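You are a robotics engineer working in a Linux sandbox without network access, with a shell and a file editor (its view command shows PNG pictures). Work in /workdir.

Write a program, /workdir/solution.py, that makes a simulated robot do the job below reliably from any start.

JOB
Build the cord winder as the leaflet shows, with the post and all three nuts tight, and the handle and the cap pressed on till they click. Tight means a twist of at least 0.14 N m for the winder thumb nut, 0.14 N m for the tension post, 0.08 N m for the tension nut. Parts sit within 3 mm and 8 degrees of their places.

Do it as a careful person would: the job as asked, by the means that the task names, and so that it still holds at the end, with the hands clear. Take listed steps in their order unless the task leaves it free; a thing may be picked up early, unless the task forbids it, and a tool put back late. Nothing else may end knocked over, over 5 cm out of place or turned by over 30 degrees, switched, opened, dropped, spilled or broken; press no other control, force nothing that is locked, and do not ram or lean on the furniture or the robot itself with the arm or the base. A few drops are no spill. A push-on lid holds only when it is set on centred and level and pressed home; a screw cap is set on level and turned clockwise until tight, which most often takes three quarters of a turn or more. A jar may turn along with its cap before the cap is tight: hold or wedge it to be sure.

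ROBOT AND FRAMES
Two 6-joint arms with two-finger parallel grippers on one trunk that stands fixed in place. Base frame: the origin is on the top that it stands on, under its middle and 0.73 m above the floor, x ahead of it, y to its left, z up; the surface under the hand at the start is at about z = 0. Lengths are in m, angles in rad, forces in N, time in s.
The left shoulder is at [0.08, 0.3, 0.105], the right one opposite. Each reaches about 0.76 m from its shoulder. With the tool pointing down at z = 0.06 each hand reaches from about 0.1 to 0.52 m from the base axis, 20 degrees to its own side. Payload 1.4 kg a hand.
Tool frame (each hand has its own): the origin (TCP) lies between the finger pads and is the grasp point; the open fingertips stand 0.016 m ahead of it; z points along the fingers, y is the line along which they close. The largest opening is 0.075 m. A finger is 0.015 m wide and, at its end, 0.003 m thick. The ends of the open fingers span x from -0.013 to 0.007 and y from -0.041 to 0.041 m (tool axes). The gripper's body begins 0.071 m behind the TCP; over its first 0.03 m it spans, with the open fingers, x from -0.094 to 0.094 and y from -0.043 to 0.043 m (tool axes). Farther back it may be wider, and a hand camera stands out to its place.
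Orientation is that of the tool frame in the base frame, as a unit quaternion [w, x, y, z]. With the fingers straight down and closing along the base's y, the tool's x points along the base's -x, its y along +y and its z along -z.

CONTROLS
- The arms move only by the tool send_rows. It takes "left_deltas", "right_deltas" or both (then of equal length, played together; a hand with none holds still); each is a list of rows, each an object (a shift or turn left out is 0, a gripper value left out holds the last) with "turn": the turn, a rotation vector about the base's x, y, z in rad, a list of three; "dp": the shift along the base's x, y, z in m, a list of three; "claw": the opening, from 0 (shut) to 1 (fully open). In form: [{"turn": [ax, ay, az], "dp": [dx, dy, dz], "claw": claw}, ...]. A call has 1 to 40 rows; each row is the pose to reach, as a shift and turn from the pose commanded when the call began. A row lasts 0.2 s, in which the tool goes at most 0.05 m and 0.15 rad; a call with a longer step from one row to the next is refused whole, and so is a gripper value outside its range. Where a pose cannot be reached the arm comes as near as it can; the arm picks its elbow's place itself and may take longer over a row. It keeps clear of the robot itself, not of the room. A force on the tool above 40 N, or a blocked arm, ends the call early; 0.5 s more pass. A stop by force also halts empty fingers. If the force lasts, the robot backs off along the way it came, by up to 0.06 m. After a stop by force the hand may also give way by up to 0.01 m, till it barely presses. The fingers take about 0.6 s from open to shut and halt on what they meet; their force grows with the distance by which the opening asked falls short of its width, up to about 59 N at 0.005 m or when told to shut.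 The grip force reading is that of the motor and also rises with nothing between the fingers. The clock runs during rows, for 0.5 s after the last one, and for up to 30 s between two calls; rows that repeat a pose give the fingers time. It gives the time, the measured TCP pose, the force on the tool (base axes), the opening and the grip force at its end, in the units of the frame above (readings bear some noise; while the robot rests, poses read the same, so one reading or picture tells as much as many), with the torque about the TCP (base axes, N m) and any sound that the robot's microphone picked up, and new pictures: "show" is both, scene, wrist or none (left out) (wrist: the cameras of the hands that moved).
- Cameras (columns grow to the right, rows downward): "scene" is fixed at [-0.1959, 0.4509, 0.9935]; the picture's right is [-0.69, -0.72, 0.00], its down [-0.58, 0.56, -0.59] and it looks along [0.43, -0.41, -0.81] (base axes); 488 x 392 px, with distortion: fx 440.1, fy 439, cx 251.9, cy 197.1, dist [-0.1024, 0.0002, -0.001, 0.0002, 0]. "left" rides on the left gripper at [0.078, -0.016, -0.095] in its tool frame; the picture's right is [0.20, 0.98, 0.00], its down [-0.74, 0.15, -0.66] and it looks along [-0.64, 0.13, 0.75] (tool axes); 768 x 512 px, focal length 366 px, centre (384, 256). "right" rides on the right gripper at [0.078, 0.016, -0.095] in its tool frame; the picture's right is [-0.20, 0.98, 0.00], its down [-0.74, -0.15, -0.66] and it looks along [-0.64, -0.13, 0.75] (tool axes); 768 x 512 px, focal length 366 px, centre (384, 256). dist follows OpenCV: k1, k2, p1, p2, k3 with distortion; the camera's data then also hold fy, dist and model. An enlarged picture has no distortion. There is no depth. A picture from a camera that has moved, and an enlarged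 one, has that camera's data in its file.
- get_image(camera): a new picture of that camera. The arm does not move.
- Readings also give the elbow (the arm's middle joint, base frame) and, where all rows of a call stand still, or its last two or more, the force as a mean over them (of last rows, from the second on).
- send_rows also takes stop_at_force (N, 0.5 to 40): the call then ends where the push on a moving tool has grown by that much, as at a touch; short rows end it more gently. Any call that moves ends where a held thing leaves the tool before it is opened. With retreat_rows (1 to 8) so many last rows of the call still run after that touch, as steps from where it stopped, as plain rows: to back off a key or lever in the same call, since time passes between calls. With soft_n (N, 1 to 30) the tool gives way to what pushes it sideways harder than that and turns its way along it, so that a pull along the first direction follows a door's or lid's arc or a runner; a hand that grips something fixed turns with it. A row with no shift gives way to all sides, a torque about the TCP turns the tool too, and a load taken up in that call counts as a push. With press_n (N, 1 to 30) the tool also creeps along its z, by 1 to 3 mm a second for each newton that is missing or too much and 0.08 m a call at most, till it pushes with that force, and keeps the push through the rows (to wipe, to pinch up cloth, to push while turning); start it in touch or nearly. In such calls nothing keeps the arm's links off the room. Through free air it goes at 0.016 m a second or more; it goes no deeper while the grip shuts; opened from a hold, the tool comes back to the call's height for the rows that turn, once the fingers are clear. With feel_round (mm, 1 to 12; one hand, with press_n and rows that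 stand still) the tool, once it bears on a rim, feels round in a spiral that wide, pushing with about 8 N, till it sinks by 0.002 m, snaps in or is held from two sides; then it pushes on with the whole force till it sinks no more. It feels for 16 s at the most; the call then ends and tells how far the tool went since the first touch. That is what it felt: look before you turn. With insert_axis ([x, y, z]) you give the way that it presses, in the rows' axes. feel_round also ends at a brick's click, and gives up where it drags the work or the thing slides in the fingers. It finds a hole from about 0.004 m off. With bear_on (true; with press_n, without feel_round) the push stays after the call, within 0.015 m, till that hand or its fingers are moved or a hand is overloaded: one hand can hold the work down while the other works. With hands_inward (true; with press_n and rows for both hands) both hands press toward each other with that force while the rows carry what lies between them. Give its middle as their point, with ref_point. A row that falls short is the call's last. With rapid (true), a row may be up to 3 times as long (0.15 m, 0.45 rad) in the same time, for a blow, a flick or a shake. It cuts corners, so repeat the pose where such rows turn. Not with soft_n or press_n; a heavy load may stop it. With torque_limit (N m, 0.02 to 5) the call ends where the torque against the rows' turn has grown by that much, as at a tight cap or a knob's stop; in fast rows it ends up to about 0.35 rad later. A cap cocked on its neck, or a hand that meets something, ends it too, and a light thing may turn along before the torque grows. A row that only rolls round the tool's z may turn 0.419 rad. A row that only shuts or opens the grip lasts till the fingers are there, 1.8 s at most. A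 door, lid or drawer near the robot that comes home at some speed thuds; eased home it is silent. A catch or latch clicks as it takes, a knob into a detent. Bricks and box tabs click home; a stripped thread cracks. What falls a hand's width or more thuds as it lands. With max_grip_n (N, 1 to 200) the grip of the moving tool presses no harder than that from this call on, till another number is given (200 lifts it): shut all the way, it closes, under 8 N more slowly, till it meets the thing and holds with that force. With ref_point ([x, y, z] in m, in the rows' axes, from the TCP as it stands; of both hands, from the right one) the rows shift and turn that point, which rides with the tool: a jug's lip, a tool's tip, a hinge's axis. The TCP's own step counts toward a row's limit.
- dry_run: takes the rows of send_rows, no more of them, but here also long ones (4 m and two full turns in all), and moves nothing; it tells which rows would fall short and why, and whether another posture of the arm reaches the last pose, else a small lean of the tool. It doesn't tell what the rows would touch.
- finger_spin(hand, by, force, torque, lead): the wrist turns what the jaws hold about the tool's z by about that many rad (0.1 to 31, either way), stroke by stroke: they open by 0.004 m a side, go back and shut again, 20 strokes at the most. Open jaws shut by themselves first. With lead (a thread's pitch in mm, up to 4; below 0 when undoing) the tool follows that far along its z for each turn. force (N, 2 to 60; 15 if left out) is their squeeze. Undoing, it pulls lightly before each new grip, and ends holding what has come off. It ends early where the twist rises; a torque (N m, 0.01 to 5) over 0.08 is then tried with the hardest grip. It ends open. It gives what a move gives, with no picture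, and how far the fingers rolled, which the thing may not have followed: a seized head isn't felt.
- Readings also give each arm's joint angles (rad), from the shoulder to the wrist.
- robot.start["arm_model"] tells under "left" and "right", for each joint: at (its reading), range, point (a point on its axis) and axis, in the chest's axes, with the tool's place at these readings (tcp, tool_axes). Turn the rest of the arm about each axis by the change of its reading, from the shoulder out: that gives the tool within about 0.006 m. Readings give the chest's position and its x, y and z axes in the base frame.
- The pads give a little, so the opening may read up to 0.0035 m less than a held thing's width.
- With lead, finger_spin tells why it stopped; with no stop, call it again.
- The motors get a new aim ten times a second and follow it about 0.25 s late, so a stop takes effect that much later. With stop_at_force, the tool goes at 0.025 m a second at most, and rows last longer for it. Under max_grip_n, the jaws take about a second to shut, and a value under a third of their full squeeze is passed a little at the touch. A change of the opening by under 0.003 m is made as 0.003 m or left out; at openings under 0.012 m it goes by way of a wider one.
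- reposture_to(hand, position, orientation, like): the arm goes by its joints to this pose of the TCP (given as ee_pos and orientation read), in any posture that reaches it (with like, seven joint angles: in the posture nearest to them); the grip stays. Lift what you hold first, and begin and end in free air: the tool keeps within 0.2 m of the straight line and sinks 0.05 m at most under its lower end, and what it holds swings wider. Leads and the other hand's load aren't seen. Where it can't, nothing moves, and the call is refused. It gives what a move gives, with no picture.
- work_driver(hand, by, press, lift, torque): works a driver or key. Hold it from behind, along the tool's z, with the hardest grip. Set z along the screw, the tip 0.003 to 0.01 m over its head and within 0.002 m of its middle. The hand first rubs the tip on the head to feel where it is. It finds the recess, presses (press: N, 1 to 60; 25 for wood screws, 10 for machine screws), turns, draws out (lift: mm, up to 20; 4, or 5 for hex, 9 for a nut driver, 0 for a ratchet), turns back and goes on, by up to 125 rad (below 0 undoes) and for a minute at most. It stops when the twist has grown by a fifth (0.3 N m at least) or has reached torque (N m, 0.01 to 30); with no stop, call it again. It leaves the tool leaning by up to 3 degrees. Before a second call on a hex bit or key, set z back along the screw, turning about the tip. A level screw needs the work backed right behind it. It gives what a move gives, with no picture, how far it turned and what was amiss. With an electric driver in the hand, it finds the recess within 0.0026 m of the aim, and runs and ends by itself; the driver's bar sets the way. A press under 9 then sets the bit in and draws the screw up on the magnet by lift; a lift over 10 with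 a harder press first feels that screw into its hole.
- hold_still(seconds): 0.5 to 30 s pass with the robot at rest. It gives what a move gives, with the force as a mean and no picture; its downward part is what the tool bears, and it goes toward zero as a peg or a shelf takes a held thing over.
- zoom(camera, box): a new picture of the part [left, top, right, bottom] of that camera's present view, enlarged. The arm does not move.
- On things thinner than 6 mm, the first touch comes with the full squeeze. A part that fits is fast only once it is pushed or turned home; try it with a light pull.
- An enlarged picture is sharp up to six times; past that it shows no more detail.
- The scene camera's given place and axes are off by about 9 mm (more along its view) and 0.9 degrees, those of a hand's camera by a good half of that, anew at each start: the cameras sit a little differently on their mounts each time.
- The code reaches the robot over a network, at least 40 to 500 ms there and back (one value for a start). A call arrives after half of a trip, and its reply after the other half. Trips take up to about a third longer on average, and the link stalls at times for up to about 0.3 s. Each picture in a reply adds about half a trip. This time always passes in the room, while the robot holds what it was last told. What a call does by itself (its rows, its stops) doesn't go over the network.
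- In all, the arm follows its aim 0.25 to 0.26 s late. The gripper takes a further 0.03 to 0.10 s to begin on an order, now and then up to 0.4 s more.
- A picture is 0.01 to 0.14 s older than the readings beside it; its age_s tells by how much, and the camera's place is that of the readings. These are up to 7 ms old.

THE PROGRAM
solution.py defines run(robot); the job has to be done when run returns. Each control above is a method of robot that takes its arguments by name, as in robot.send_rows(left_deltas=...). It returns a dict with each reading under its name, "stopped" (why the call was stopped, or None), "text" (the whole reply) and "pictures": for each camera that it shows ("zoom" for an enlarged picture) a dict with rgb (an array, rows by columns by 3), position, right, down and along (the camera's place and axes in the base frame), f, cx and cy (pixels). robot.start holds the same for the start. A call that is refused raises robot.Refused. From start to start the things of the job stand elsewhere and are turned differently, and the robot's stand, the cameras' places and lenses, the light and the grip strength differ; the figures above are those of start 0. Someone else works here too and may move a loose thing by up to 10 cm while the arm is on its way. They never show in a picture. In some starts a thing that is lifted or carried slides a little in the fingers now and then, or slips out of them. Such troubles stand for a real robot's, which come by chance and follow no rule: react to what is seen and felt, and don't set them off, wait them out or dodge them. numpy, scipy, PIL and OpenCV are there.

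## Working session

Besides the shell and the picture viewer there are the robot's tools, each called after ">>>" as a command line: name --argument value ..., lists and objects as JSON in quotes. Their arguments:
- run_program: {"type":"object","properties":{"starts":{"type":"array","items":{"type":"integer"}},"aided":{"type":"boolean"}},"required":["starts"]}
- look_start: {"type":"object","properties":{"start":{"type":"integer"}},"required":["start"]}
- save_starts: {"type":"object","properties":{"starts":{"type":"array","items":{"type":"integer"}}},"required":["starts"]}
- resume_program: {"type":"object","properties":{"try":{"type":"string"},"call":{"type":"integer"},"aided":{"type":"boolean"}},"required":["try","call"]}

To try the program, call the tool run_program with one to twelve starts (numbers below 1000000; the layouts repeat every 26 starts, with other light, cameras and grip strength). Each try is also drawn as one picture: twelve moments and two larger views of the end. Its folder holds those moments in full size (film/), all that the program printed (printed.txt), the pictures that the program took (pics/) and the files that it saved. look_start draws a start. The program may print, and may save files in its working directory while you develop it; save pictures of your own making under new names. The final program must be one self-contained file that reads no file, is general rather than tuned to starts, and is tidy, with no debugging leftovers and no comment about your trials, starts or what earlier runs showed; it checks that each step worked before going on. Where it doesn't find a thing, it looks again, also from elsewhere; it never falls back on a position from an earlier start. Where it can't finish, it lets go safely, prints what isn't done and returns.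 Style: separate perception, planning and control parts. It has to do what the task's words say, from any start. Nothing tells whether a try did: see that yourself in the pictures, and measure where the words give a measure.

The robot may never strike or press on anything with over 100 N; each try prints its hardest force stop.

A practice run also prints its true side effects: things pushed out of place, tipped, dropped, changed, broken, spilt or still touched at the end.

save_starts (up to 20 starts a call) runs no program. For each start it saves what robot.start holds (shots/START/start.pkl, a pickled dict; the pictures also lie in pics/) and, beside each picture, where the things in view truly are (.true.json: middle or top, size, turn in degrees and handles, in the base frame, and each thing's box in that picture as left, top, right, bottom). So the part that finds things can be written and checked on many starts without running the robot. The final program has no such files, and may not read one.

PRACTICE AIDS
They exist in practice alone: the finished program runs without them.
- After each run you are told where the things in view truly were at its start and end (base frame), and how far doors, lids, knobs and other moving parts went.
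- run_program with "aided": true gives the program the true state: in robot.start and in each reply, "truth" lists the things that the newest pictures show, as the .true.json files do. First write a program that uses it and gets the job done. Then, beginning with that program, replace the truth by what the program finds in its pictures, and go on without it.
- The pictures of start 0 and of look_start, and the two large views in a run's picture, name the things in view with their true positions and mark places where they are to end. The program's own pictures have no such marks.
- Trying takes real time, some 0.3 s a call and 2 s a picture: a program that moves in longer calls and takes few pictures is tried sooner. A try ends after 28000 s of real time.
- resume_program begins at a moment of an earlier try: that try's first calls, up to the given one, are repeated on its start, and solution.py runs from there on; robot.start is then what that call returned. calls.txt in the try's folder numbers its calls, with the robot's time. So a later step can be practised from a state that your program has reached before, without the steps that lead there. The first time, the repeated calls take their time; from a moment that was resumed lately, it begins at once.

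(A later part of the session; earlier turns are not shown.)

View /workdir/runs/045_start420/film.png

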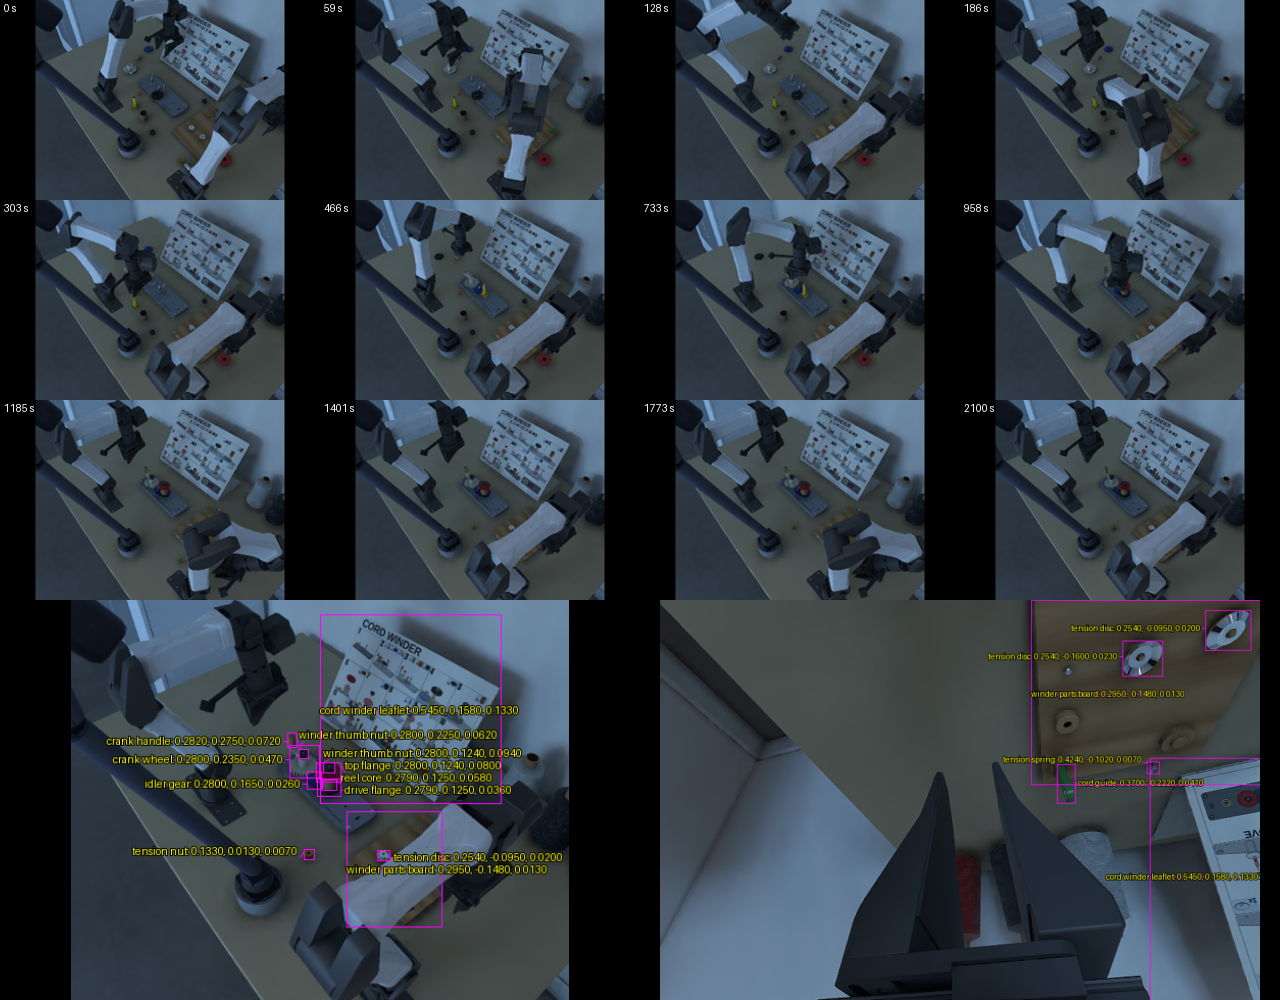

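```bash
cd /workdir && cat src/k_job.py
```

```text
# ======================================================================================
# The job
# ======================================================================================

class Step:
    """One part of the leaflet and its place on the plate, or on the crank wheel where x is None (lengths in mm).

    gates: the heights over its place at which it has to find a way in.
    tooth: the turn in degrees by which to feel for teeth at the last gate.
    keyed: it has to line up with the pinion's flats.
    twist: the torque in N m that makes it tight. snaps: it is pressed on till it clicks.
    end: the height over its place to which the hand leads it before it is fastened or let go."""

    def __init__(self, name, kind, x, z, gates, tooth=0, keyed=False, twist=0.0, snaps=False, flipped=False, end=-3):
        self.name, self.kind, self.on_crank, self.keyed, self.twist, self.snaps = name, kind, x is None, keyed, twist, snaps
        self.place = pose(np.array([PIN_X if x is None else x, 0, z]) * MM) @ (kind.flip if flipped else np.eye(4))
        self.gates, self.tooth, self.fastens, self.end = np.array(gates) * MM, tooth * DEG, bool(twist or snaps), end * MM


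STEPS = [Step("reel pinion", PINION, REEL_X, 16, [80.4, 71.5]),
         Step("idler gear", IDLER, IDLER_X, 16, [26.4, 19.5, 9.4], tooth=4),
         Step("crank wheel", CRANK, CRANK_X, 16, [48, 39.5, 9.4], tooth=3),
         Step("crank handle", HANDLE, None, 38, [24], snaps=True, end=5),
         Step("idler cap", CAP, IDLER_X, 36.8, [6.2], snaps=True),
         Step("thumb nut on the crank wheel", THUMB_NUT, CRANK_X, 55, [9.8], twist=0.14, end=2),
         Step("drive flange", DRIVE_FLANGE, REEL_X, 29.5, [66.9, 56.5], keyed=True, end=7),
         Step("reel core", CORE, REEL_X, 35.3, [61.1, 5.6]),
         Step("top flange", TOP_FLANGE, REEL_X, 73, [23.4, 13, 5.7]),
         Step("thumb nut on the reel", THUMB_NUT, REEL_X, 87, [10.2], twist=0.14, end=2),
         Step("tension post", POST, POST_X, 5.9, [8.4], twist=0.14, end=1),
         Step("lower tension disc", DISC, POST_X, 46.7, [25.6], end=1.5),
         Step("upper tension disc", DISC, POST_X, 51.4, [24.6], flipped=True, end=1.5),
         Step("tension spring", SPRING, POST_X, 52.4, [23.6], end=1),
         Step("cord guide", GUIDE, SLOT_X, 2, [12]),
         Step("tension nut", TENSION_NUT, POST_X, 66, [11.1], twist=0.08, end=3)]


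class Handling:
    """Finds loose parts and gets them into a hand in the right way."""

    def __init__(self, rig, survey):
        self.rig, self.room, self.survey = rig, rig.room, survey
        self.misses, self.efforts, self.failures = [], collections.Counter(), collections.Counter()

    def rooms(self, part):
        return {arm.model: self.rig.room_of(arm).without(part) for arm in self.rig.arms.values()}

    def leeway(self, part):
        """The room that the fingers need beside a part; it grows while attempts to take or slide the part fail."""
        return 1.5 * MM * min(self.failures[part], 3)

    def takings(self, part, awkward=False):
        grasps = grasps_of(part, ground_of(part, self.room.things), awkward)
        found = [taking for arm, room in self.rooms(part).items() for taking in takings_of(arm, room, part, grasps, self.leeway(part))]
        for missed in (hand for hand in self.misses if np.linalg.norm(hand[:3, 3] - part.middle) < part.mesh.size + 15 * MM):
            for taking in found:
                taking.cost += 4 * np.exp(5 * (np.trace(missed[:3, :3].T @ (part.pose @ taking.grasp.hand)[:3, :3]) - 3))
        return sorted(found, key=lambda taking: taking.cost)

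    def take(self, part, taking):
        """Take a part; a way of taking it that fails is avoided afterwards."""
        self.misses.append(part.pose @ taking.grasp.hand)
        self.failures[part] += 1
        hold = Hold.take(self.rig, part, taking)
        self.misses.pop()
        self.failures[part] = self.efforts[part] = 0
        return hold

    def spots(self, part):
        ground = np.argwhere(grown(self.survey.tabletop, -12)) * SEARCH_GRID.pitch + SEARCH_GRID.corner
        return free_spots(self.room.without(part), ground, list(self.rooms(part)), part)

    def find(self, kind, upright=1.0):
        """A loose part of a kind, freshly looked at; one with its z as upright as given is preferred."""
        for _ in range(5):
            if kind in self.survey.missing() and (kind is DISC or not self.survey.loose(kind)):
                self.survey.search([kind], self.survey.last_known.get(kind))
            parts = self.survey.loose(kind)
            if not parts:
                break
            part = min(parts, key=lambda part: -part.pose[2, 2] * upright)
            self.efforts[part] += 1
            if self.efforts[part] == 5:
                self.survey.question(part)
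            elif self.survey.inspect(part):
                return part
        raise Trouble(f"the {kind.name} cannot be found")

    def plan(self, part, goal_for):
        """The first taking on a part's way to a goal, or None, and the layover to which it leads, if any."""
        for awkward in (False, True):
            taking, layover = plan_fetching(self.rooms(part), part, self.takings(part, awkward), goal_for, self.spots(part))
            if taking:
                return taking, layover
        return None, None

    def fetch(self, step, goal_for):
        """Take the step's part so that it can be brought to its goal, first turning it or making room if need be."""
        for _ in range(8):
            part = self.find(step.kind, step.place[2, 2])
            if self.failures[part] > 3 and self.failures.pop(part) and self.shove(part, False):
                continue
            if step.kind is DISC and part.pose[2, 2] * step.place[2, 2] < -0.5 and self.turn_over(part):
                continue
            taking, layover = self.plan(part, goal_for)
            DEV.say(' plan %.1f' % DEV.cost, taking and (taking.arm.side, round(taking.grasp.lean / DEG)), 'layover' if layover else '')  #DEV
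            if taking is None:
                self.make_room(part, goal_for)
                continue
            hold = self.take(part, taking)
            if layover is None:
                return hold
            hold.set_down(layover.goal_for(hold.grasp))
        raise Trouble(f"the {step.kind.name} cannot be brought the right way up")

    def turn_over(self, disc):
        """Turn a disc over on the table. Tells whether there was a way to."""
        spots = self.spots(disc)
        layover = Layover(disc, spots)
        taking = spots and plan_transfer(self.rooms(disc), self.takings(disc), layover.toppling_for)[1]
        if taking:
            DEV.say(' turn over', taking.arm.side, round(taking.grasp.lean / DEG))  #DEV
            hold = self.take(disc, taking)
            hold.topple(layover.toppling_for(hold.grasp))
        return bool(taking)

    def make_room(self, part, goal_for):
        """Make a part easier to take, by moving a neighbour aside or by sliding the part itself."""
        neighbours = sorted((other for other in self.survey.loose() if other is not part and other.kind is not DISC),
                            key=lambda other: np.linalg.norm(other.middle - part.middle) - other.mesh.size)[:4]
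        if self.clear_for(lambda: self.plan(part, goal_for)[0], neighbours):
            return
        for suffices in (True, False):
            if self.shove(part, suffices) or self.clear_for(functools.partial(self.plan_shove, part, suffices), neighbours):
                return
        if not self.failures.pop(part, 0):
            raise Trouble(f"the {part.kind.name} cannot be taken as it lies")

    def clear_for(self, planner, neighbours):
        """Move one of some parts aside if the planner then finds a plan. Tells whether one was moved."""
        things = self.room.things
        for group in [[other] for other in neighbours] + [neighbours]:
            self.room.things = [thing for thing in things if thing not in group]
            helps = planner()
            self.room.things = things
            if helps and (any(self.set_aside(other) for other in group) or any(self.shove(other, False) for other in group)):
                return True
        return False

    def set_aside(self, part):
        """Move a part to a roomy place. Tells whether that could be done, or the part has gone by itself."""
        if not self.survey.inspect(part):
            return True
        layover = Layover(part, self.spots(part))
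        for awkward in (False, True):
            taking = plan_transfer(self.rooms(part), self.takings(part, awkward), layover.goal_for)[1]
            if taking:
                DEV.say(' aside', part.kind.name, taking.arm.side, round(taking.grasp.lean / DEG))  #DEV
                hold = self.take(part, taking)
                hold.set_down(layover.goal_for(hold.grasp))
                return True
        return False

    def plan_shove(self, part, suffices):
        """The taking behind a part and a way to a handier place, or None; suffices: it can be taken there."""
        rooms, ground, leeway = self.rooms(part), ground_of(part, self.room.things), self.leeway(part)
        if holders_near(self.room.things, part.kind, part.middle, 7 * MM):
            return None
        grasps, broad = grasps_of(part, ground), part.kind.radius > 25 * MM and abs(part.pose[2, 2]) > 0.8
        for way, on_top in itertools.product(ways_to_ease(self.room.without(part), list(rooms), part), (False, True)[:1 + broad]):
            moved = Thing(part.mesh, shifted(part.pose, way), part.kind)
            if suffices and sum(len(takings_of(arm, room, moved, grasps, leeway)) for arm, room in rooms.items()) < 3:
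                continue
            shoves = [shove_along(arm, Room([*room.things, part]), part, ground, way, on_top, leeway) for arm, room in rooms.items()]
            if any(shoves) and self.survey.tabletop[SEARCH_GRID.index(moved.middle)]:
                return min(filter(None, shoves), key=lambda taking: taking.cost), way
        return None

    def shove(self, part, suffices):
        """Slide a part to a handier place. Tells whether there was a way to."""
        plan = self.plan_shove(part, suffices)
        if plan:
            DEV.say(' shove', part.kind.name, plan[0].arm.side, plan[1] * 1e3, 180 - tilt_of(part.pose @ plan[0].grasp.hand) / DEG)  #DEV
            self.failures[part] += 1
            Hold.shove(self.rig, part, *plan)
            self.failures[part] -= 1
        return plan is not None

    def put_away(self, hold):
        """Leave a held part at a roomy place or where it was taken; if that keeps failing, under the hand."""
        self.failures[hold.part] += 1
        if self.failures[hold.part] > 3:
            hold.lower()
            return
        lying = Thing(hold.part.mesh, hold.kind.flip, hold.kind)
        goal = Layover(lying, self.spots(hold.part), shaky=True).goal_for(hold.grasp)
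        hold.set_down(Goal(np.concatenate([goal.poses, hold.origin[None]]), np.r_[goal.costs, 20], goal.lift))


class Job:
    """Builds the winder step by step."""

    def __init__(self, robot):
        self.rig = Rig(robot)
        self.room, self.survey, self.handling = self.rig.room, None, None
        self.placed, self.fastened, self.done = {}, set(), []
        self.key_offsets = itertools.cycle(np.array([0, 30, 10, 40, -10, 20]) * DEG)

    def take_stock(self):
        """Find everything."""
        if self.survey is None:
            self.survey = Survey(self.rig, *self.rig.get_bearings())
            self.handling = Handling(self.rig, self.survey)
            self.rig.study_board()
        self.survey.search(KIT)
        self.room.put(LOW_THINGS)
        DEV.surveyed(self)  #DEV
        return True

    def persist(self, action, tries):
        """Repeat an action till it tells that it is done, recovering from troubles. Tells whether it came to that."""
        for _ in range(tries):
            try:
                self.recover()
                if action():
                    return True
            except (Trouble, *DEGENERATE) as trouble:
                isinstance(trouble, Trouble) or DEV.say('PRINT CRASH ' + traceback.format_exc())  #DEV
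                print("Trying again, as", trouble)
                self.rig.troubled = True
        return False

    def recover(self):
        """After a trouble, get the working hand empty and clear, and each arm's command known."""
        hold, arm = self.rig.hold, self.rig.working
        if hold and hold.part in self.survey.mounted:
            hold.let_go(30 * MM)
        elif hold and hold.is_held():
            hold.arm.withdraw(20 * MM)
            self.handling.put_away(hold)
        elif hold:
            hold.part.pose, self.rig.hold = hold.pose, None
            self.survey.forget(hold.part)
        if self.rig.troubled and arm:
            arm.relax()
            arm.set_gap(min(arm.gap + 8 * MM * (arm.gap < self.rig.NARROW or arm.squeezing), FULL_OPENING))
            with contextlib.suppress(Trouble):
                arm.withdraw(30 * MM)
        self.rig.troubled = False
        for arm in self.rig.arms.values():
            if arm.adrift:
                self.rig.use(arm)
                self.rig.park(arm)

    def clear_plate(self):
        """Move one loose part off the plate. Tells whether none is left that could be moved."""
        self.survey.track_down()
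        plate = Room(self.room.of_shape(PLATE))
        for part in self.survey.loose():
            over = apply(part.pose, part.kind.skin[:, :3]) * [1, 1, 0] + 5 * MM * EZ
            if plate.gaps(over, 0.0, 10 * MM).min() < -4 * MM and self.handling.set_aside(part):
                return False
        return True

    def build(self):
        for step in STEPS:
            DEV.step(self, step)  #DEV
            self.persist(self.clear_plate, 8)
            if not self.persist(functools.partial(self.advance, step), 18):
                return
            self.done.append(step)
            self.survey.weed_out([step.kind])

    def rest(self):
        if self.rig.working:
            self.rig.park(self.rig.working)
        return True

    def finish(self):
        """Let go, park the arms and tell what is not done."""
        self.persist(self.rest, 7)
        left = [step.name for step in STEPS if step not in self.done]
        print("Not done: " + ", ".join(left) if left else "The cord winder is built.")

    def built_in(self, kind):
        return next(part for part in self.placed.values() if part.kind is kind)

    def seat_of(self, step):
        return (self.built_in(CRANK).pose if step.on_crank else self.rig.calibration.plate) @ step.place

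    def goal_of(self, step, grasp):
        """The ways to put a step's part, so held, in place; one to be pressed or screwed is best held from above."""
        kind = step.kind
        turns = np.pi + np.arange(-75, 76, 7.5) * DEG if kind is CRANK else np.array([0, np.pi]) if kind is GUIDE else full_circle(24)
        costs = 3 * np.abs(turns - np.pi) * (kind is CRANK) + 2.0 * (step.fastens and grasp.lean > 10 * DEG)
        seat = self.seat_of(step) @ (kind.flip if kind.reversible and grasp.lean > 90 * DEG else np.eye(4))
        return Goal(spun(seat, turns), costs if grasp.width > Grasp.THIN else np.inf, step.gates[0] + 10 * MM)

    def mount(self, step, part):
        """Take a part to be on the step's spindle. Gives the part."""
        self.placed[step] = part
        self.survey.mounted.add(part)
        self.fastened.discard(step)
        return part

    def advance(self, step):
        """Bring a step's part one stage on: onto its spindle, down to its seat, or fast. Tells whether it is done."""
        height = self.check(step) if step in self.placed else self.check_for_lost(step)
        if height is not None and height < 2.5 * MM and (step in self.fastened or not step.fastens):
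            return True
        hold, seat = self.put_on(step) if height is None else self.retake(step, height)
        for gate in step.gates[1:]:
            if height is None or gate < height + 3 * MM:
                seat = hold.lead_through(seat, gate, step.tooth * (gate == step.gates[-1]))
            if seat is None:
                raise Trouble(f"the {step.name} does not go down")
        if step.keyed:
            flats = azimuth(self.built_in(PINION).pose[:3, 0]) + next(self.key_offsets)
            hold.line_up(shifted(seat, step.end * EZ), flats, step.kind.period)
            DEV.keyed(hold, flats)  #DEV
        elif height is not None or step.gates[-1] - 7 * MM > step.end:
            hold.glide(shifted(seat, step.end * EZ), 5 * MM)
        left = hold.pose
        if step.fastens and hold.grasp.lean < 12 * DEG:
            if hold.press_home() if step.snaps else Screwing(hold, seat, step.twist).run():
                self.fastened.add(step)
            left = seat
        hold.let_go(max(30 * MM, step.gates[0] - 12 * MM), left)
        return False

    def sight_seat(self, step, arm, view, load=()):
        """The motion that takes a step's seat from where it is thought to be to where a view shows it."""
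        shift, before = self.rig.misplacement(view, load), self.seat_of(step)
        if step.on_crank or step.keyed and load:
            wheel = self.built_in(CRANK if step.on_crank else PINION)
            picture = arm.enlarged(view, wheel.middle, wheel.mesh.size + 10 * MM)
            fit = fit_seated(view, picture, wheel.kind, shift @ wheel.pose, [*self.room.without(wheel).things, *load])
            DEV.say('  wheel', fit.support, fit.visible, difference(view.camera @ fit.pose, shift @ wheel.pose) * DEV.U6)  #DEV
            if fit.support > 0.35:
                seen = view.camera @ fit.pose
                wheel.pose = upright(*wheel.pose[:3, 3], azimuth((inv(shift) @ seen)[:3, 0]))
                if step.on_crank:
                    return shifted(shift, (apply(seen, step.place[:3, 3]) - apply(shift, before[:3, 3])) * [1, 1, 0])
        return shift

    def put_on(self, step):
        """Fetch the step's part and lead it past its first gate. Gives the hold and the seat as the hand finds it."""
        hold = self.handling.fetch(step, functools.partial(self.goal_of, step))
        self.rig.listen()
        for stride in (1, 2, 3, 1.5, 2.5, 3.5) if step.kind is GUIDE else (1, 1, 1, 1):
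            goal = self.goal_of(step, hold.grasp)
            turn = inv(self.seat_of(step)) @ hold.carry_over(goal)
            view, planned = hold.look(), self.seat_of(step) @ turn
            seat = self.sight_seat(step, hold.arm, view, [Thing(hold.part.mesh, hold.pose, hold.kind)]) @ planned
            DEV.hover(hold, seat, planned)  #DEV
            if np.linalg.norm(difference(hold.pose, seat)[3:] * [1, 1, 0.4 * bool(step.kind.sides)]) > 8 * DEG:
                continue
            if step.kind is POST:
                hold.gauge(view, shifted(seat, (PLATE_TOP * MM - step.place[2, 3]) * EZ + 9 * MM * self.rig.calibration.plate[:3, 0]))
            found = hold.lead_through(seat, step.gates[0], stride=stride * MM)
            if found is not None and not (step.kind.tips and hold.has_tipped()):
                self.mount(step, hold.part)
                return hold, found
            hold.arm.withdraw(goal.lift - hold.height_over(seat))
        raise Trouble(f"the {step.name} does not go on")

    def retake(self, step, height):
        """Grip a part that is on its spindle at a height over its seat; a part to be fastened is gripped from above."""
        part = self.placed[step]
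        ground = part.kind.bottom(part.pose) - 5 * MM * (part.kind is DISC)
        grasps = [grasp for grasp in grasps_of(part, ground) if grasp.lean < 10 * DEG or not step.fastens]
        takings = [taking for arm, room in self.handling.rooms(part).items() for taking in takings_of(arm, room, part, grasps)]
        if not takings:
            raise Trouble(f"the {step.name} cannot be gripped where it is")
        taking = min(takings, key=lambda taking: taking.cost + 3 * taking.grasp.lean + strains_at([taking.arm], part.middle[None]).item())
        arm = self.rig.arms[taking.arm.side]
        part.pose = self.sight_seat(step, arm, Hold.hover(self.rig, arm, part, taking)) @ part.pose
        Hold.come_down(arm, part, taking.grasp)
        return Hold.close(self.rig, arm, part, taking.grasp), shifted(part.pose, -height * EZ)

    def check_for_lost(self, step):
        """How high over its seat a part is that was lost there; one that is found nowhere may be caught on the tip."""
        seat, sought = self.seat_of(step), step.kind not in self.survey.just_gone
        if not self.survey.lost_near(step.kind, seat[:3, 3]):
            return None
        self.room.things.append(self.mount(step, Thing(step.kind.mesh, seat, step.kind)))
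        height = self.check(step)
        if height is None and sought and step.kind.tips:
            height = step.gates[0] - 4 * MM
            self.room.things.append(self.mount(step, Thing(step.kind.mesh, shifted(seat, height * EZ), step.kind)))
        return height

    def check(self, step):
        """How high over its seat a placed part is seen to be; None if it is not there after all."""
        part, avoid, best = self.placed[step], [], None
        rises = np.unique(np.round(np.r_[0, 4 * MM, 8 * MM, step.gates[1:], step.gates[0] - 4 * MM], 3))
        for attempt in range(3):
            arm = self.rig.working
            near = arm and not attempt and np.linalg.norm(arm.hand[:3, 3] - part.middle) < 0.13
            arm, view = (arm, self.rig.look(arm)) if near else self.rig.look_at(part.middle, part.mesh.size, avoid)
            avoid.append(unit(view.camera[:3, 3] - part.middle))
            seat = self.seat_of(step)
            seat = turned(seat, (azimuth(part.pose[:3, 0]) - azimuth(seat[:3, 0])) * EZ)
            shown = self.sight_seat(step, arm, view) @ seat
            picture = arm.enlarged(view, part.middle, part.mesh.size + 12 * MM + 0.5 * rises[-1])
            others = self.room.without(part).things
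            fit = fit_seated(view, picture, step.kind, shown, others, rises)
            seen = Thing(part.mesh, view.camera @ fit.pose, part.kind)
            miss = difference(seen.pose, shown)
            if step.kind.radius > 13 * MM and np.linalg.norm(miss[3:5]) > 6 * DEG:
                miss[2] = max(miss[2], 3 * MM)
            DEV.checked(view, step, fit, miss, shown)  #DEV
            if fit.visible > 0.25 and max(np.linalg.norm(miss[:2]), -miss[2]) < 3.5 * MM and Scan(view).has_colour(seen, others):
                best = max(best or (0,), (fit.support, miss[2], miss[5]))
                if fit.support > 0.4 and miss[2] < 2.5 * MM or fit.support > 0.5 and step.fastens and step not in self.fastened:
                    break
        if best is None or best[0] < 0.3:
            self.survey.forget(self.placed.pop(step))
            return None
        _, height, turn = best
        seat = self.seat_of(step)
        seat = turned(seat, (azimuth(part.pose[:3, 0]) - azimuth(seat[:3, 0]) + turn * (not step.keyed)) * EZ)
        part.pose = shifted(seat, height * (height > 2.5 * MM) * EZ)
        return height


def run(robot):
    job = Job(robot)
    DEV.job = job  #DEV
    if job.persist(job.take_stock, 5):
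        job.build()
    job.finish()
```

```bash
cd /workdir && sed -n 1,128p src/g_planning.py; sed -n 188,392p src/g_planning.py
```

```text
# ======================================================================================
# Planning: free space, routes, grasps and places
# ======================================================================================

LEANS = np.array([0, 8, 16, 24, 30, 33, 36, 40, 45, 50, 56, -8, -16, -24, -32, -37, -41, -45, -50, -54, -58]) * DEG
CLEAR_SIGHT = unit([0, -0.38, 1])  # in a hand camera's axes: midway between the fingertips and the picture's edge


class Room:
    """The table and everything that is known to stand on it."""

    HORIZON = 30 * MM

    def __init__(self, things=()):
        self.things = list(things)

    def without(self, *things):
        return Room(thing for thing in self.things if thing not in things)

    def of_shape(self, *meshes):
        return [thing for thing in self.things if thing.mesh in meshes]

    def put(self, mesh, *poses):
        """Let the things of one shape be those at the given poses."""
        self.things = [thing for thing in self.things if thing.mesh is not mesh] + [Thing(mesh, T) for T in poses]

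    def gaps(self, centres, radii, horizon):
        """The gap between each sphere and the nearest thing, as far as a horizon."""
        gaps, radii = np.full(len(centres), horizon), np.broadcast_to(radii, len(centres))
        squares = np.einsum("ij,ij->i", centres, centres)
        for thing in self.things:
            middle, reach = thing.middle, thing.mesh.size + horizon
            near = np.flatnonzero(squares - 2 * np.einsum("ij,j->i", centres, middle) + middle @ middle < (radii + reach) ** 2)
            if len(near):
                distances = thing.mesh.distance(apply(inv(thing.pose), centres[near])) - radii[near]
                gaps[near] = np.minimum(gaps[near], distances)
        return gaps

    def gaps_of(self, spheres):
        """For each set of spheres (x, y, z, radius), the least gap to a thing."""
        return self.gaps(spheres[..., :3].reshape(-1, 3), spheres[..., 3].ravel(), self.HORIZON).reshape(spheres.shape[:-1]).min(-1)

    def clearance(self, spheres):
        """The same, counting the table too."""
        return np.minimum(self.gaps_of(spheres), (spheres[..., 2] - spheres[..., 3]).min(-1))

    def gap_when_off(self, hand, spheres, leeway):
        """The least gap between a hand's spheres and a thing if the hand is off to some side by a leeway."""
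        hands = np.array([shifted(hand, leeway * heading(angle)) for angle in full_circle(6)])
        return self.gaps_of(placed_spheres(hands, spheres)).min()

    def fills(self, part):
        """Whether things take up much of the place of a part."""
        return np.mean(self.gaps(apply(part.pose, part.kind.skin[:, :3]), 0.0, MM) < -1.5 * MM) > 0.3


TRUNK = Room([Thing(TRUNK_FOOT, np.eye(4)), Thing(POLE, pose(18 * MM * EX, rot(-18 * DEG * EY)))])


def placed_spheres(poses, spheres):
    centres = apply_each(poses, spheres[:, :3])
    return np.concatenate([centres, np.broadcast_to(spheres[:, 3:], (*centres.shape[:-1], 1))], -1)


def backed_off(hand, lift, draw=0.0):
    """A hand's pose raised by lift and drawn back along its fingers."""
    return shifted(hand, lift * EZ - draw * hand[..., :3, 2])


class Body:
    """One arm in the room, with its fingers at some gap and perhaps a load, given as spheres in the hand's frame."""

    LEVERS = np.array([0.45, 0.45, 0.4, 0.25, 0.2, 0.14])
    FOLDS = np.array([[-0.2, 0.12, -0.12, 0.0], [-0.62, 0.42, -0.1, 0.0]])
    MARGIN, JOINT_MARGIN = 16 * MM, 0.04
    # The leeways that a route keeps, the most careful first, and how they have to grow with the distance from its ends.
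    LEEWAYS, GROWTH = np.array([[16, 90, 10], [16, 16, 10], [4, 4, 2]]) * MM, np.array([0.15, 0.6, 0.15])

    def __init__(self, arm, room, gap, load=None):
        self.arm, self.room = arm, room
        self.spheres = hand_spheres(gap) if load is None else np.vstack([hand_spheres(gap), load])

    def spheres_at(self, links, hand):
        spheres = [placed_spheres(links[..., i, :, :], group) for i, group in ARM_SPHERES.items()]
        return np.concatenate([*spheres, placed_spheres(hand, self.spheres)], -2)

    def gaps(self, q):
        """The gap to things and the height over the table. The robot also keeps the arm, as read, off its trunk."""
        spheres, kinematics = self.spheres_at(self.arm.links(q), self.arm.hand(q)), self.arm.kinematics
        gaps = self.room.gaps_of(spheres)
        if np.any(np.abs(q[..., 0]) > 1.1):
            read = self.spheres_at(kinematics.links(q), kinematics.forward(q))
            gaps = np.minimum(gaps, np.where((off := TRUNK.gaps_of(read)) < Room.HORIZON, off - 7 * MM, off))
        return gaps, (spheres[..., 2] - spheres[..., 3]).min(-1)

    def clearance(self, q):
        return np.minimum(*self.gaps(q))

    def leeways(self, q):
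        """The gap to things, the height over the table and the distance from the arm's own limits."""
        return np.stack([*self.gaps(q), self.arm.kinematics.margin(q) / 4], -1)

    def reaches(self, q):
        return self.arm.kinematics.margin(q) > self.JOINT_MARGIN

    def reaches_beyond(self, hand, leeway):
        """Whether the arm can stretch past a pose of the hand by some times a leeway."""
        outward = unit((hand[:3, 3] - self.arm.kinematics.origin) * [1, 1, 0])
        return self.reaches(self.arm.solve(shifted(hand, 3 * leeway * outward)))

    def approach_cost(self, hands, lift, draw=0.0, needed=0.0):
        """What it costs to come to each of the hand's poses, along the fingers by draw and then down by lift.

        It is infinite where it cannot be done."""
        way = [backed_off(hands, height) for height in (0, *np.arange(6 * MM, lift, 12 * MM), lift)]
        way += [backed_off(hands, lift, share * draw) for share in (0.5, 1) if draw]
        q = self.arm.solve(np.stack(way, 1))
        margins = self.arm.kinematics.margin(q).min(1)
        costs, able = np.full(len(hands), np.inf), margins > self.JOINT_MARGIN
        if able.any():
            able[able] = self.clearance(q[able, 0]) > needed
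        if able.any():
            gaps = self.clearance(q[able, 1:]).min(1)
            tight = np.maximum(1 - gaps / (7 * MM), 0)
            costs[able] = np.where(gaps > needed, 0.1 / margins[able] + 4 * tight ** 2, np.inf)
        return costs


class Grasp:
    """A pose of the hand in a part's frame, and the width of the part between the fingers."""

    PAD, THIN = np.array([0, 0, 10 * MM]), 6 * MM
    ROOM_TO_TAKE, ROOM_TO_LEAVE, OVER_GROUND = (13 * MM, 7 * MM), 6 * MM, 1.5 * MM

    def __init__(self, kind, hand, width, cost=0.0):
        self.kind, self.hand, self.width, self.cost = kind, hand, width, cost

    @property
    def lean(self):
        """The angle between the fingers and the part's downward axis."""
        return np.pi - tilt_of(self.hand)

    @property
    def span(self):
        """The gap that open fingers need; more than the width where they stand askew to the part."""
        return self.width + 22 * MM * (abs(self.hand[2, 1]) > 0.2)

    @property
    def load(self):
        return placed_spheres(inv(self.hand), self.kind.skin)

    @property
    def key(self):
        """The same for grasps that differ only by a turn that the part allows."""
        rows = self.hand[:3] if self.kind.sides else self.hand[2]
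        return (self.width, *np.round(rows * [15, 15, 15, 300]).ravel())

    @classmethod
    def centred(cls, hand):
        """The hand's pose once the fingers have brought the part's axis midway between them."""
        pad = apply(hand, cls.PAD)
        hand = turned(hand, swing_between(hand[:3, 1], hand[:3, 1] * [1, 1, 0]), pad)
        return shifted(hand, -(pad @ hand[:3, 1]) * hand[:3, 1])

    def closed(self, hand=None):
        """The grasp once the fingers have closed from this or another pose."""
        return Grasp(self.kind, self.centred(self.hand if hand is None else hand), self.width, self.cost)


def closing_directions(part, waist, awkward):
    R = part.pose[:3, :3]
    if part.kind.sides:
        directions = [R @ heading(angle * DEG) for angle in part.kind.sides[waist]]
        return [d for d in directions if abs(d[2]) < 0.5]
    level = np.cross(R[:, 2], EZ)
    if np.linalg.norm(level) > 0.55:
        rolls = [0, 18, -18, 30, -30, 42, -42][:7 if part.kind.waists[waist, 0] < Grasp.THIN / 2 else 3]
        variants = lattice([0, 30, -30], rolls) * DEG if awkward else [(0, 0)]
        return [rot(skew * EZ) @ rot(roll * R[:, 2]) @ unit(sign * level) for sign in (1, -1) for skew, roll in variants]
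    directions = [unit(np.cross(R[:, 2], heading(angle))) for angle in full_circle(24)]
    return [d for d in directions if abs(d[2]) < 0.3]


def grasps_of(part, ground=0.0, awkward=False):
    """The ways in which the fingers fit round a part over a ground; awkward ones turn it or hold it off centre."""
    kind, T, grasps = part.kind, part.pose, []
    back, rise = inv(T), T[2, 2]
    asides = np.array([0, 3, -4, 5.5] if awkward and abs(rise) > 0.8 else [0]) * MM
    for waist, (radius, low, high) in enumerate(kind.waists):
        if 2 * radius < Grasp.THIN and not awkward:
            continue
        heights = [low + 6 * MM] if rise > 0.8 else [high - 6 * MM] if rise < -0.8 else np.linspace(low + 5 * MM, high - 3 * MM, 3)
        if kind.reversible and abs(rise) < 0.8:
            heights = [*heights[::2], *(kind.height - heights[::2])]
        for closing in closing_directions(part, waist, awkward):
            down = -T[:3, 2] * np.sign(rise) if abs(rise) > 0.8 else unit(closing * closing[2] - EZ)
            for lean in LEANS:
                along = rot(closing * lean) @ down
                R = np.c_[np.cross(closing, along), closing, along]
                for height, aside in itertools.product(heights, asides):
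                    hand = back @ pose(apply(T, height * EZ) - R @ (Grasp.PAD + aside * EX), R)
                    if rise > 0.6:
                        hand = shifted(hand, max(low - apply(hand, FINGER_TIP)[:, 2].min(), 0) * EZ)
                    lowest = apply(T @ hand, FINGER_TIP)[:, 2].min() - abs(closing[2]) * (radius + 8 * MM)
                    hand = shifted(hand, max(ground + Grasp.OVER_GROUND - lowest, 0) * back[:3, 2])
                    cost = 2.0 * waist + (lean / (50 * DEG)) ** 2 + 6 * abs(closing[2]) + 4 * abs(hand[2, 1])
                    grasps.append(Grasp(kind, hand, 2 * radius, cost + (aside / (3 * MM)) ** 2))
    return grasps


def room_below(part, grasp, gap, ground):
    """How far open fingers could sink from a grasp before they meet the ground or a ledge of the part."""
    tips = apply(part.pose @ grasp.hand, np.vstack([FINGER_TIP + sign * (gap / 2 + 1.5 * MM) * EY for sign in (1, -1)]))
    depths = [depth for depth in np.arange(0, 6, 0.5) * MM if part.mesh.distance(apply(inv(part.pose), tips - depth * EZ)).min() < 0]
    return min([tips[:, 2].min() - ground, *depths])


class Taking:
    """A grasp that an arm can come down on, with the gap to which it opens and the force with which it presses down."""

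    LIFT, DRAW = 15 * MM, 23 * MM

    def __init__(self, arm, grasp, gap, cost, press=0.0):
        self.arm, self.grasp, self.gap, self.cost, self.press = arm, grasp, gap, cost, press


def takings_of(arm, room, part, grasps, leeway=0.0):
    """The grasps that the arm can make even if it is off to any side by a leeway, the cheapest first."""
    found, others = [], room.without(part)
    for span in {grasp.span for grasp in grasps}:
        waiting = [grasp for grasp in grasps if grasp.span == span]
        for extra, spare in enumerate(Grasp.ROOM_TO_TAKE):
            if not waiting:
                break
            gap = min(span + spare, FULL_OPENING)
            hands = part.pose @ np.array([grasp.hand for grasp in waiting])
            body = Body(arm, others, gap)
            costs = body.approach_cost(hands, Taking.LIFT, Taking.DRAW)
            for i in np.flatnonzero(costs < np.inf):
                squeezed = hand_spheres(waiting[i].width - 4 * MM)
                if (part.mesh.distance(apply(waiting[i].hand, hand_spheres(gap)[:, :3])).min() < 1.5 * MM
                        or others.clearance(placed_spheres(hands[i], squeezed)) < -MM
                        or leeway and others.gap_when_off(hands[i], hand_spheres(gap), leeway) < 0
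                        or leeway and not body.reaches_beyond(hands[i], leeway)):
                    costs[i] = np.inf
                else:
                    costs[i] -= 2.5 * min(others.gap_when_off(backed_off(hands[i], 2 * MM), squeezed, 3 * MM), 0) / MM
            found += [Taking(arm, g, gap, g.cost + cost + 1.5 * extra) for g, cost in zip(waiting, costs) if cost < np.inf]
            waiting = [g for g, cost in zip(waiting, costs) if cost > 2]
    return sorted(found, key=lambda taking: taking.cost)


def shove_along(arm, room, part, ground, way, on_top, leeway):
    """The Taking behind or on top of a part from which the shut fingers can slide it along a way, or None."""
    leans, rolls = lattice([0, 14, 26, 34, 38, 42, 46, 50, 53, 56, 59], np.arange(-105, 106, 15)).T * DEG
    hands = upright(0, 0, 0, azimuth(part.middle - arm.kinematics.origin)) @ hinged(twist(EY), -leans) @ hinged(twist(EZ), rolls)
    hands = hands @ pose(rotation=Kinematics.TOOL[:3, :3])
    spheres, forward = hand_spheres(0.0), unit(way)
    tips = placed_spheres(hands, spheres[spheres[:, 2] > 14 * MM])
    hands[:, :3, 3] = [*part.middle[:2], ground + Grasp.OVER_GROUND] - np.c_[tips[..., :2].mean(1), (tips[..., 2] - tips[..., 3]).min(1)]
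    gap, step = (MM, MM * EZ) if on_top else (4 * MM, -2 * MM * forward)
    stuck = np.arange(len(hands))
    while len(stuck := stuck[Room([part]).gaps_of(placed_spheres(hands[stuck], spheres)) < gap]):
        hands[stuck, :3, 3] += step
    body = Body(arm, room.without(part), 0.0)
    costs = (body if on_top else Body(arm, room, 0.0)).approach_cost(hands, Taking.LIFT, Taking.DRAW)
    costs += 3 * leans + 1 - np.abs(hands[:, :3, 1] @ forward)
    for i in np.argsort(costs)[:np.isfinite(costs).sum()]:
        q = arm.solve(np.array([shifted(hands[i], share * way) for share in np.linspace(0, 1.1, 12)]))
        if body.reaches(q).all() and body.reaches_beyond(hands[i], leeway) and body.clearance(q).min() > -0.5 * MM:
            return Taking(arm, Grasp(part.kind, inv(part.pose) @ hands[i], 0.0), 0.0, costs[i], 4.0 * on_top)
    return None


class Goal:
    """Poses in which a part may be left, each with a cost, and the lift from which it has to come down on them."""

    def __init__(self, poses, costs, lift, most_lean=65 * DEG):
        self.poses, self.costs, self.lift, self.most_lean = poses, np.broadcast_to(costs, len(poses)), lift, most_lean

    def best(self, arm, room, grasp, needed=0.0):
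        """The cost and the pose of the best way to leave a part so held, with a gap that is needed to other things."""
        hands = self.poses @ grasp.hand
        leans = np.pi - tilt_of(hands)
        costs = np.where(leans < self.most_lean, self.costs + 2 * (leans / (50 * DEG)) ** 2, np.inf)
        body, least, best = Body(arm, room, grasp.width + Grasp.ROOM_TO_LEAVE), np.inf, None
        for batch in np.array_split(np.argsort(costs), len(costs) // 60 + 1):
            batch = batch[costs[batch] < least]
            if len(batch):
                totals = costs[batch] + body.approach_cost(hands[batch], self.lift, needed=needed)
                if totals.min() < least:
                    least, best = totals.min(), self.poses[batch[totals.argmin()]]
        return least, best


def strains_at(arms, spots):
    """How hard it is for each of the arms to work at each of the spots."""
    return np.array([((np.linalg.norm((spots - arm.kinematics.origin)[:, :2], axis=1) - 0.31) / 0.14) ** 4 for arm in arms])


def ways_to_ease(room, arms, part):
    """The level shifts by which a part is free to slide to a roomier or nearer place, the best first."""
    ways = np.array([[0, 0, 0], *(length * MM * heading(angle) for angle in full_circle(24) for length in (25, 45, 65, 85))])
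    poses = np.array([[shifted(part.pose, share * way) for share in np.linspace(0, 1, 12)] for way in ways])
    gaps = room.gaps_of(placed_spheres(poses, part.kind.skin))
    rolling = (1 - np.abs(unit(ways) @ part.pose[:3, 2])) * (abs(part.pose[2, 2]) < 0.5)
    around = room.gaps(part.middle + ways, 0.0, 70 * MM)
    costs = strains_at(arms, part.middle + ways).min(0) + 10 * (1 - around / (70 * MM)) ** 2
    good = (gaps.min(1) > min(gaps[0, 0], 2 * MM) - 1.5 * MM) & (costs < costs[0] - 0.5)
    return ways[good][np.argsort((costs + 2 * rolling)[good])]


def free_spots(room, ground, arms, part, count=8):
    """Roomy places within the outline of ground points that one of the arms reaches with ease, and their costs."""
    faces = ConvexHull(ground[:, :2]).equations
    spots = lattice(np.arange(0.1, 0.62, 0.02), np.arange(-0.56, 0.57, 0.02), [8 * MM])
    spots = spots[(spots[:, :2] @ faces[:, :2].T + faces[:, 2]).max(1) < 0]
    gaps = room.gaps(spots, part.kind.radius, 70 * MM)
    costs = np.where(gaps > 14 * MM, (1 - gaps / (70 * MM)) ** 2 * 6, np.inf) + np.linalg.norm(spots - part.middle, axis=1)
    strains = strains_at(arms, spots)
    costs, chosen = costs + np.min(strains, 0), []
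    ranks = costs + 2.0 * (np.max(strains, 0) > 1.5)
    while len(chosen) < count and ranks.min() < 14:
        chosen.append((spots[ranks.argmin()] * [1, 1, 0], costs[ranks.argmin()]))
        distances = np.linalg.norm(spots - spots[ranks.argmin()], axis=1)
        ranks = np.where(distances < 0.05, np.inf, ranks + 1.5 * (distances < 0.15))
    return chosen


class Layover:
    """Places on the table where a part can be left, no further from upright than it is, each with a cost."""
```

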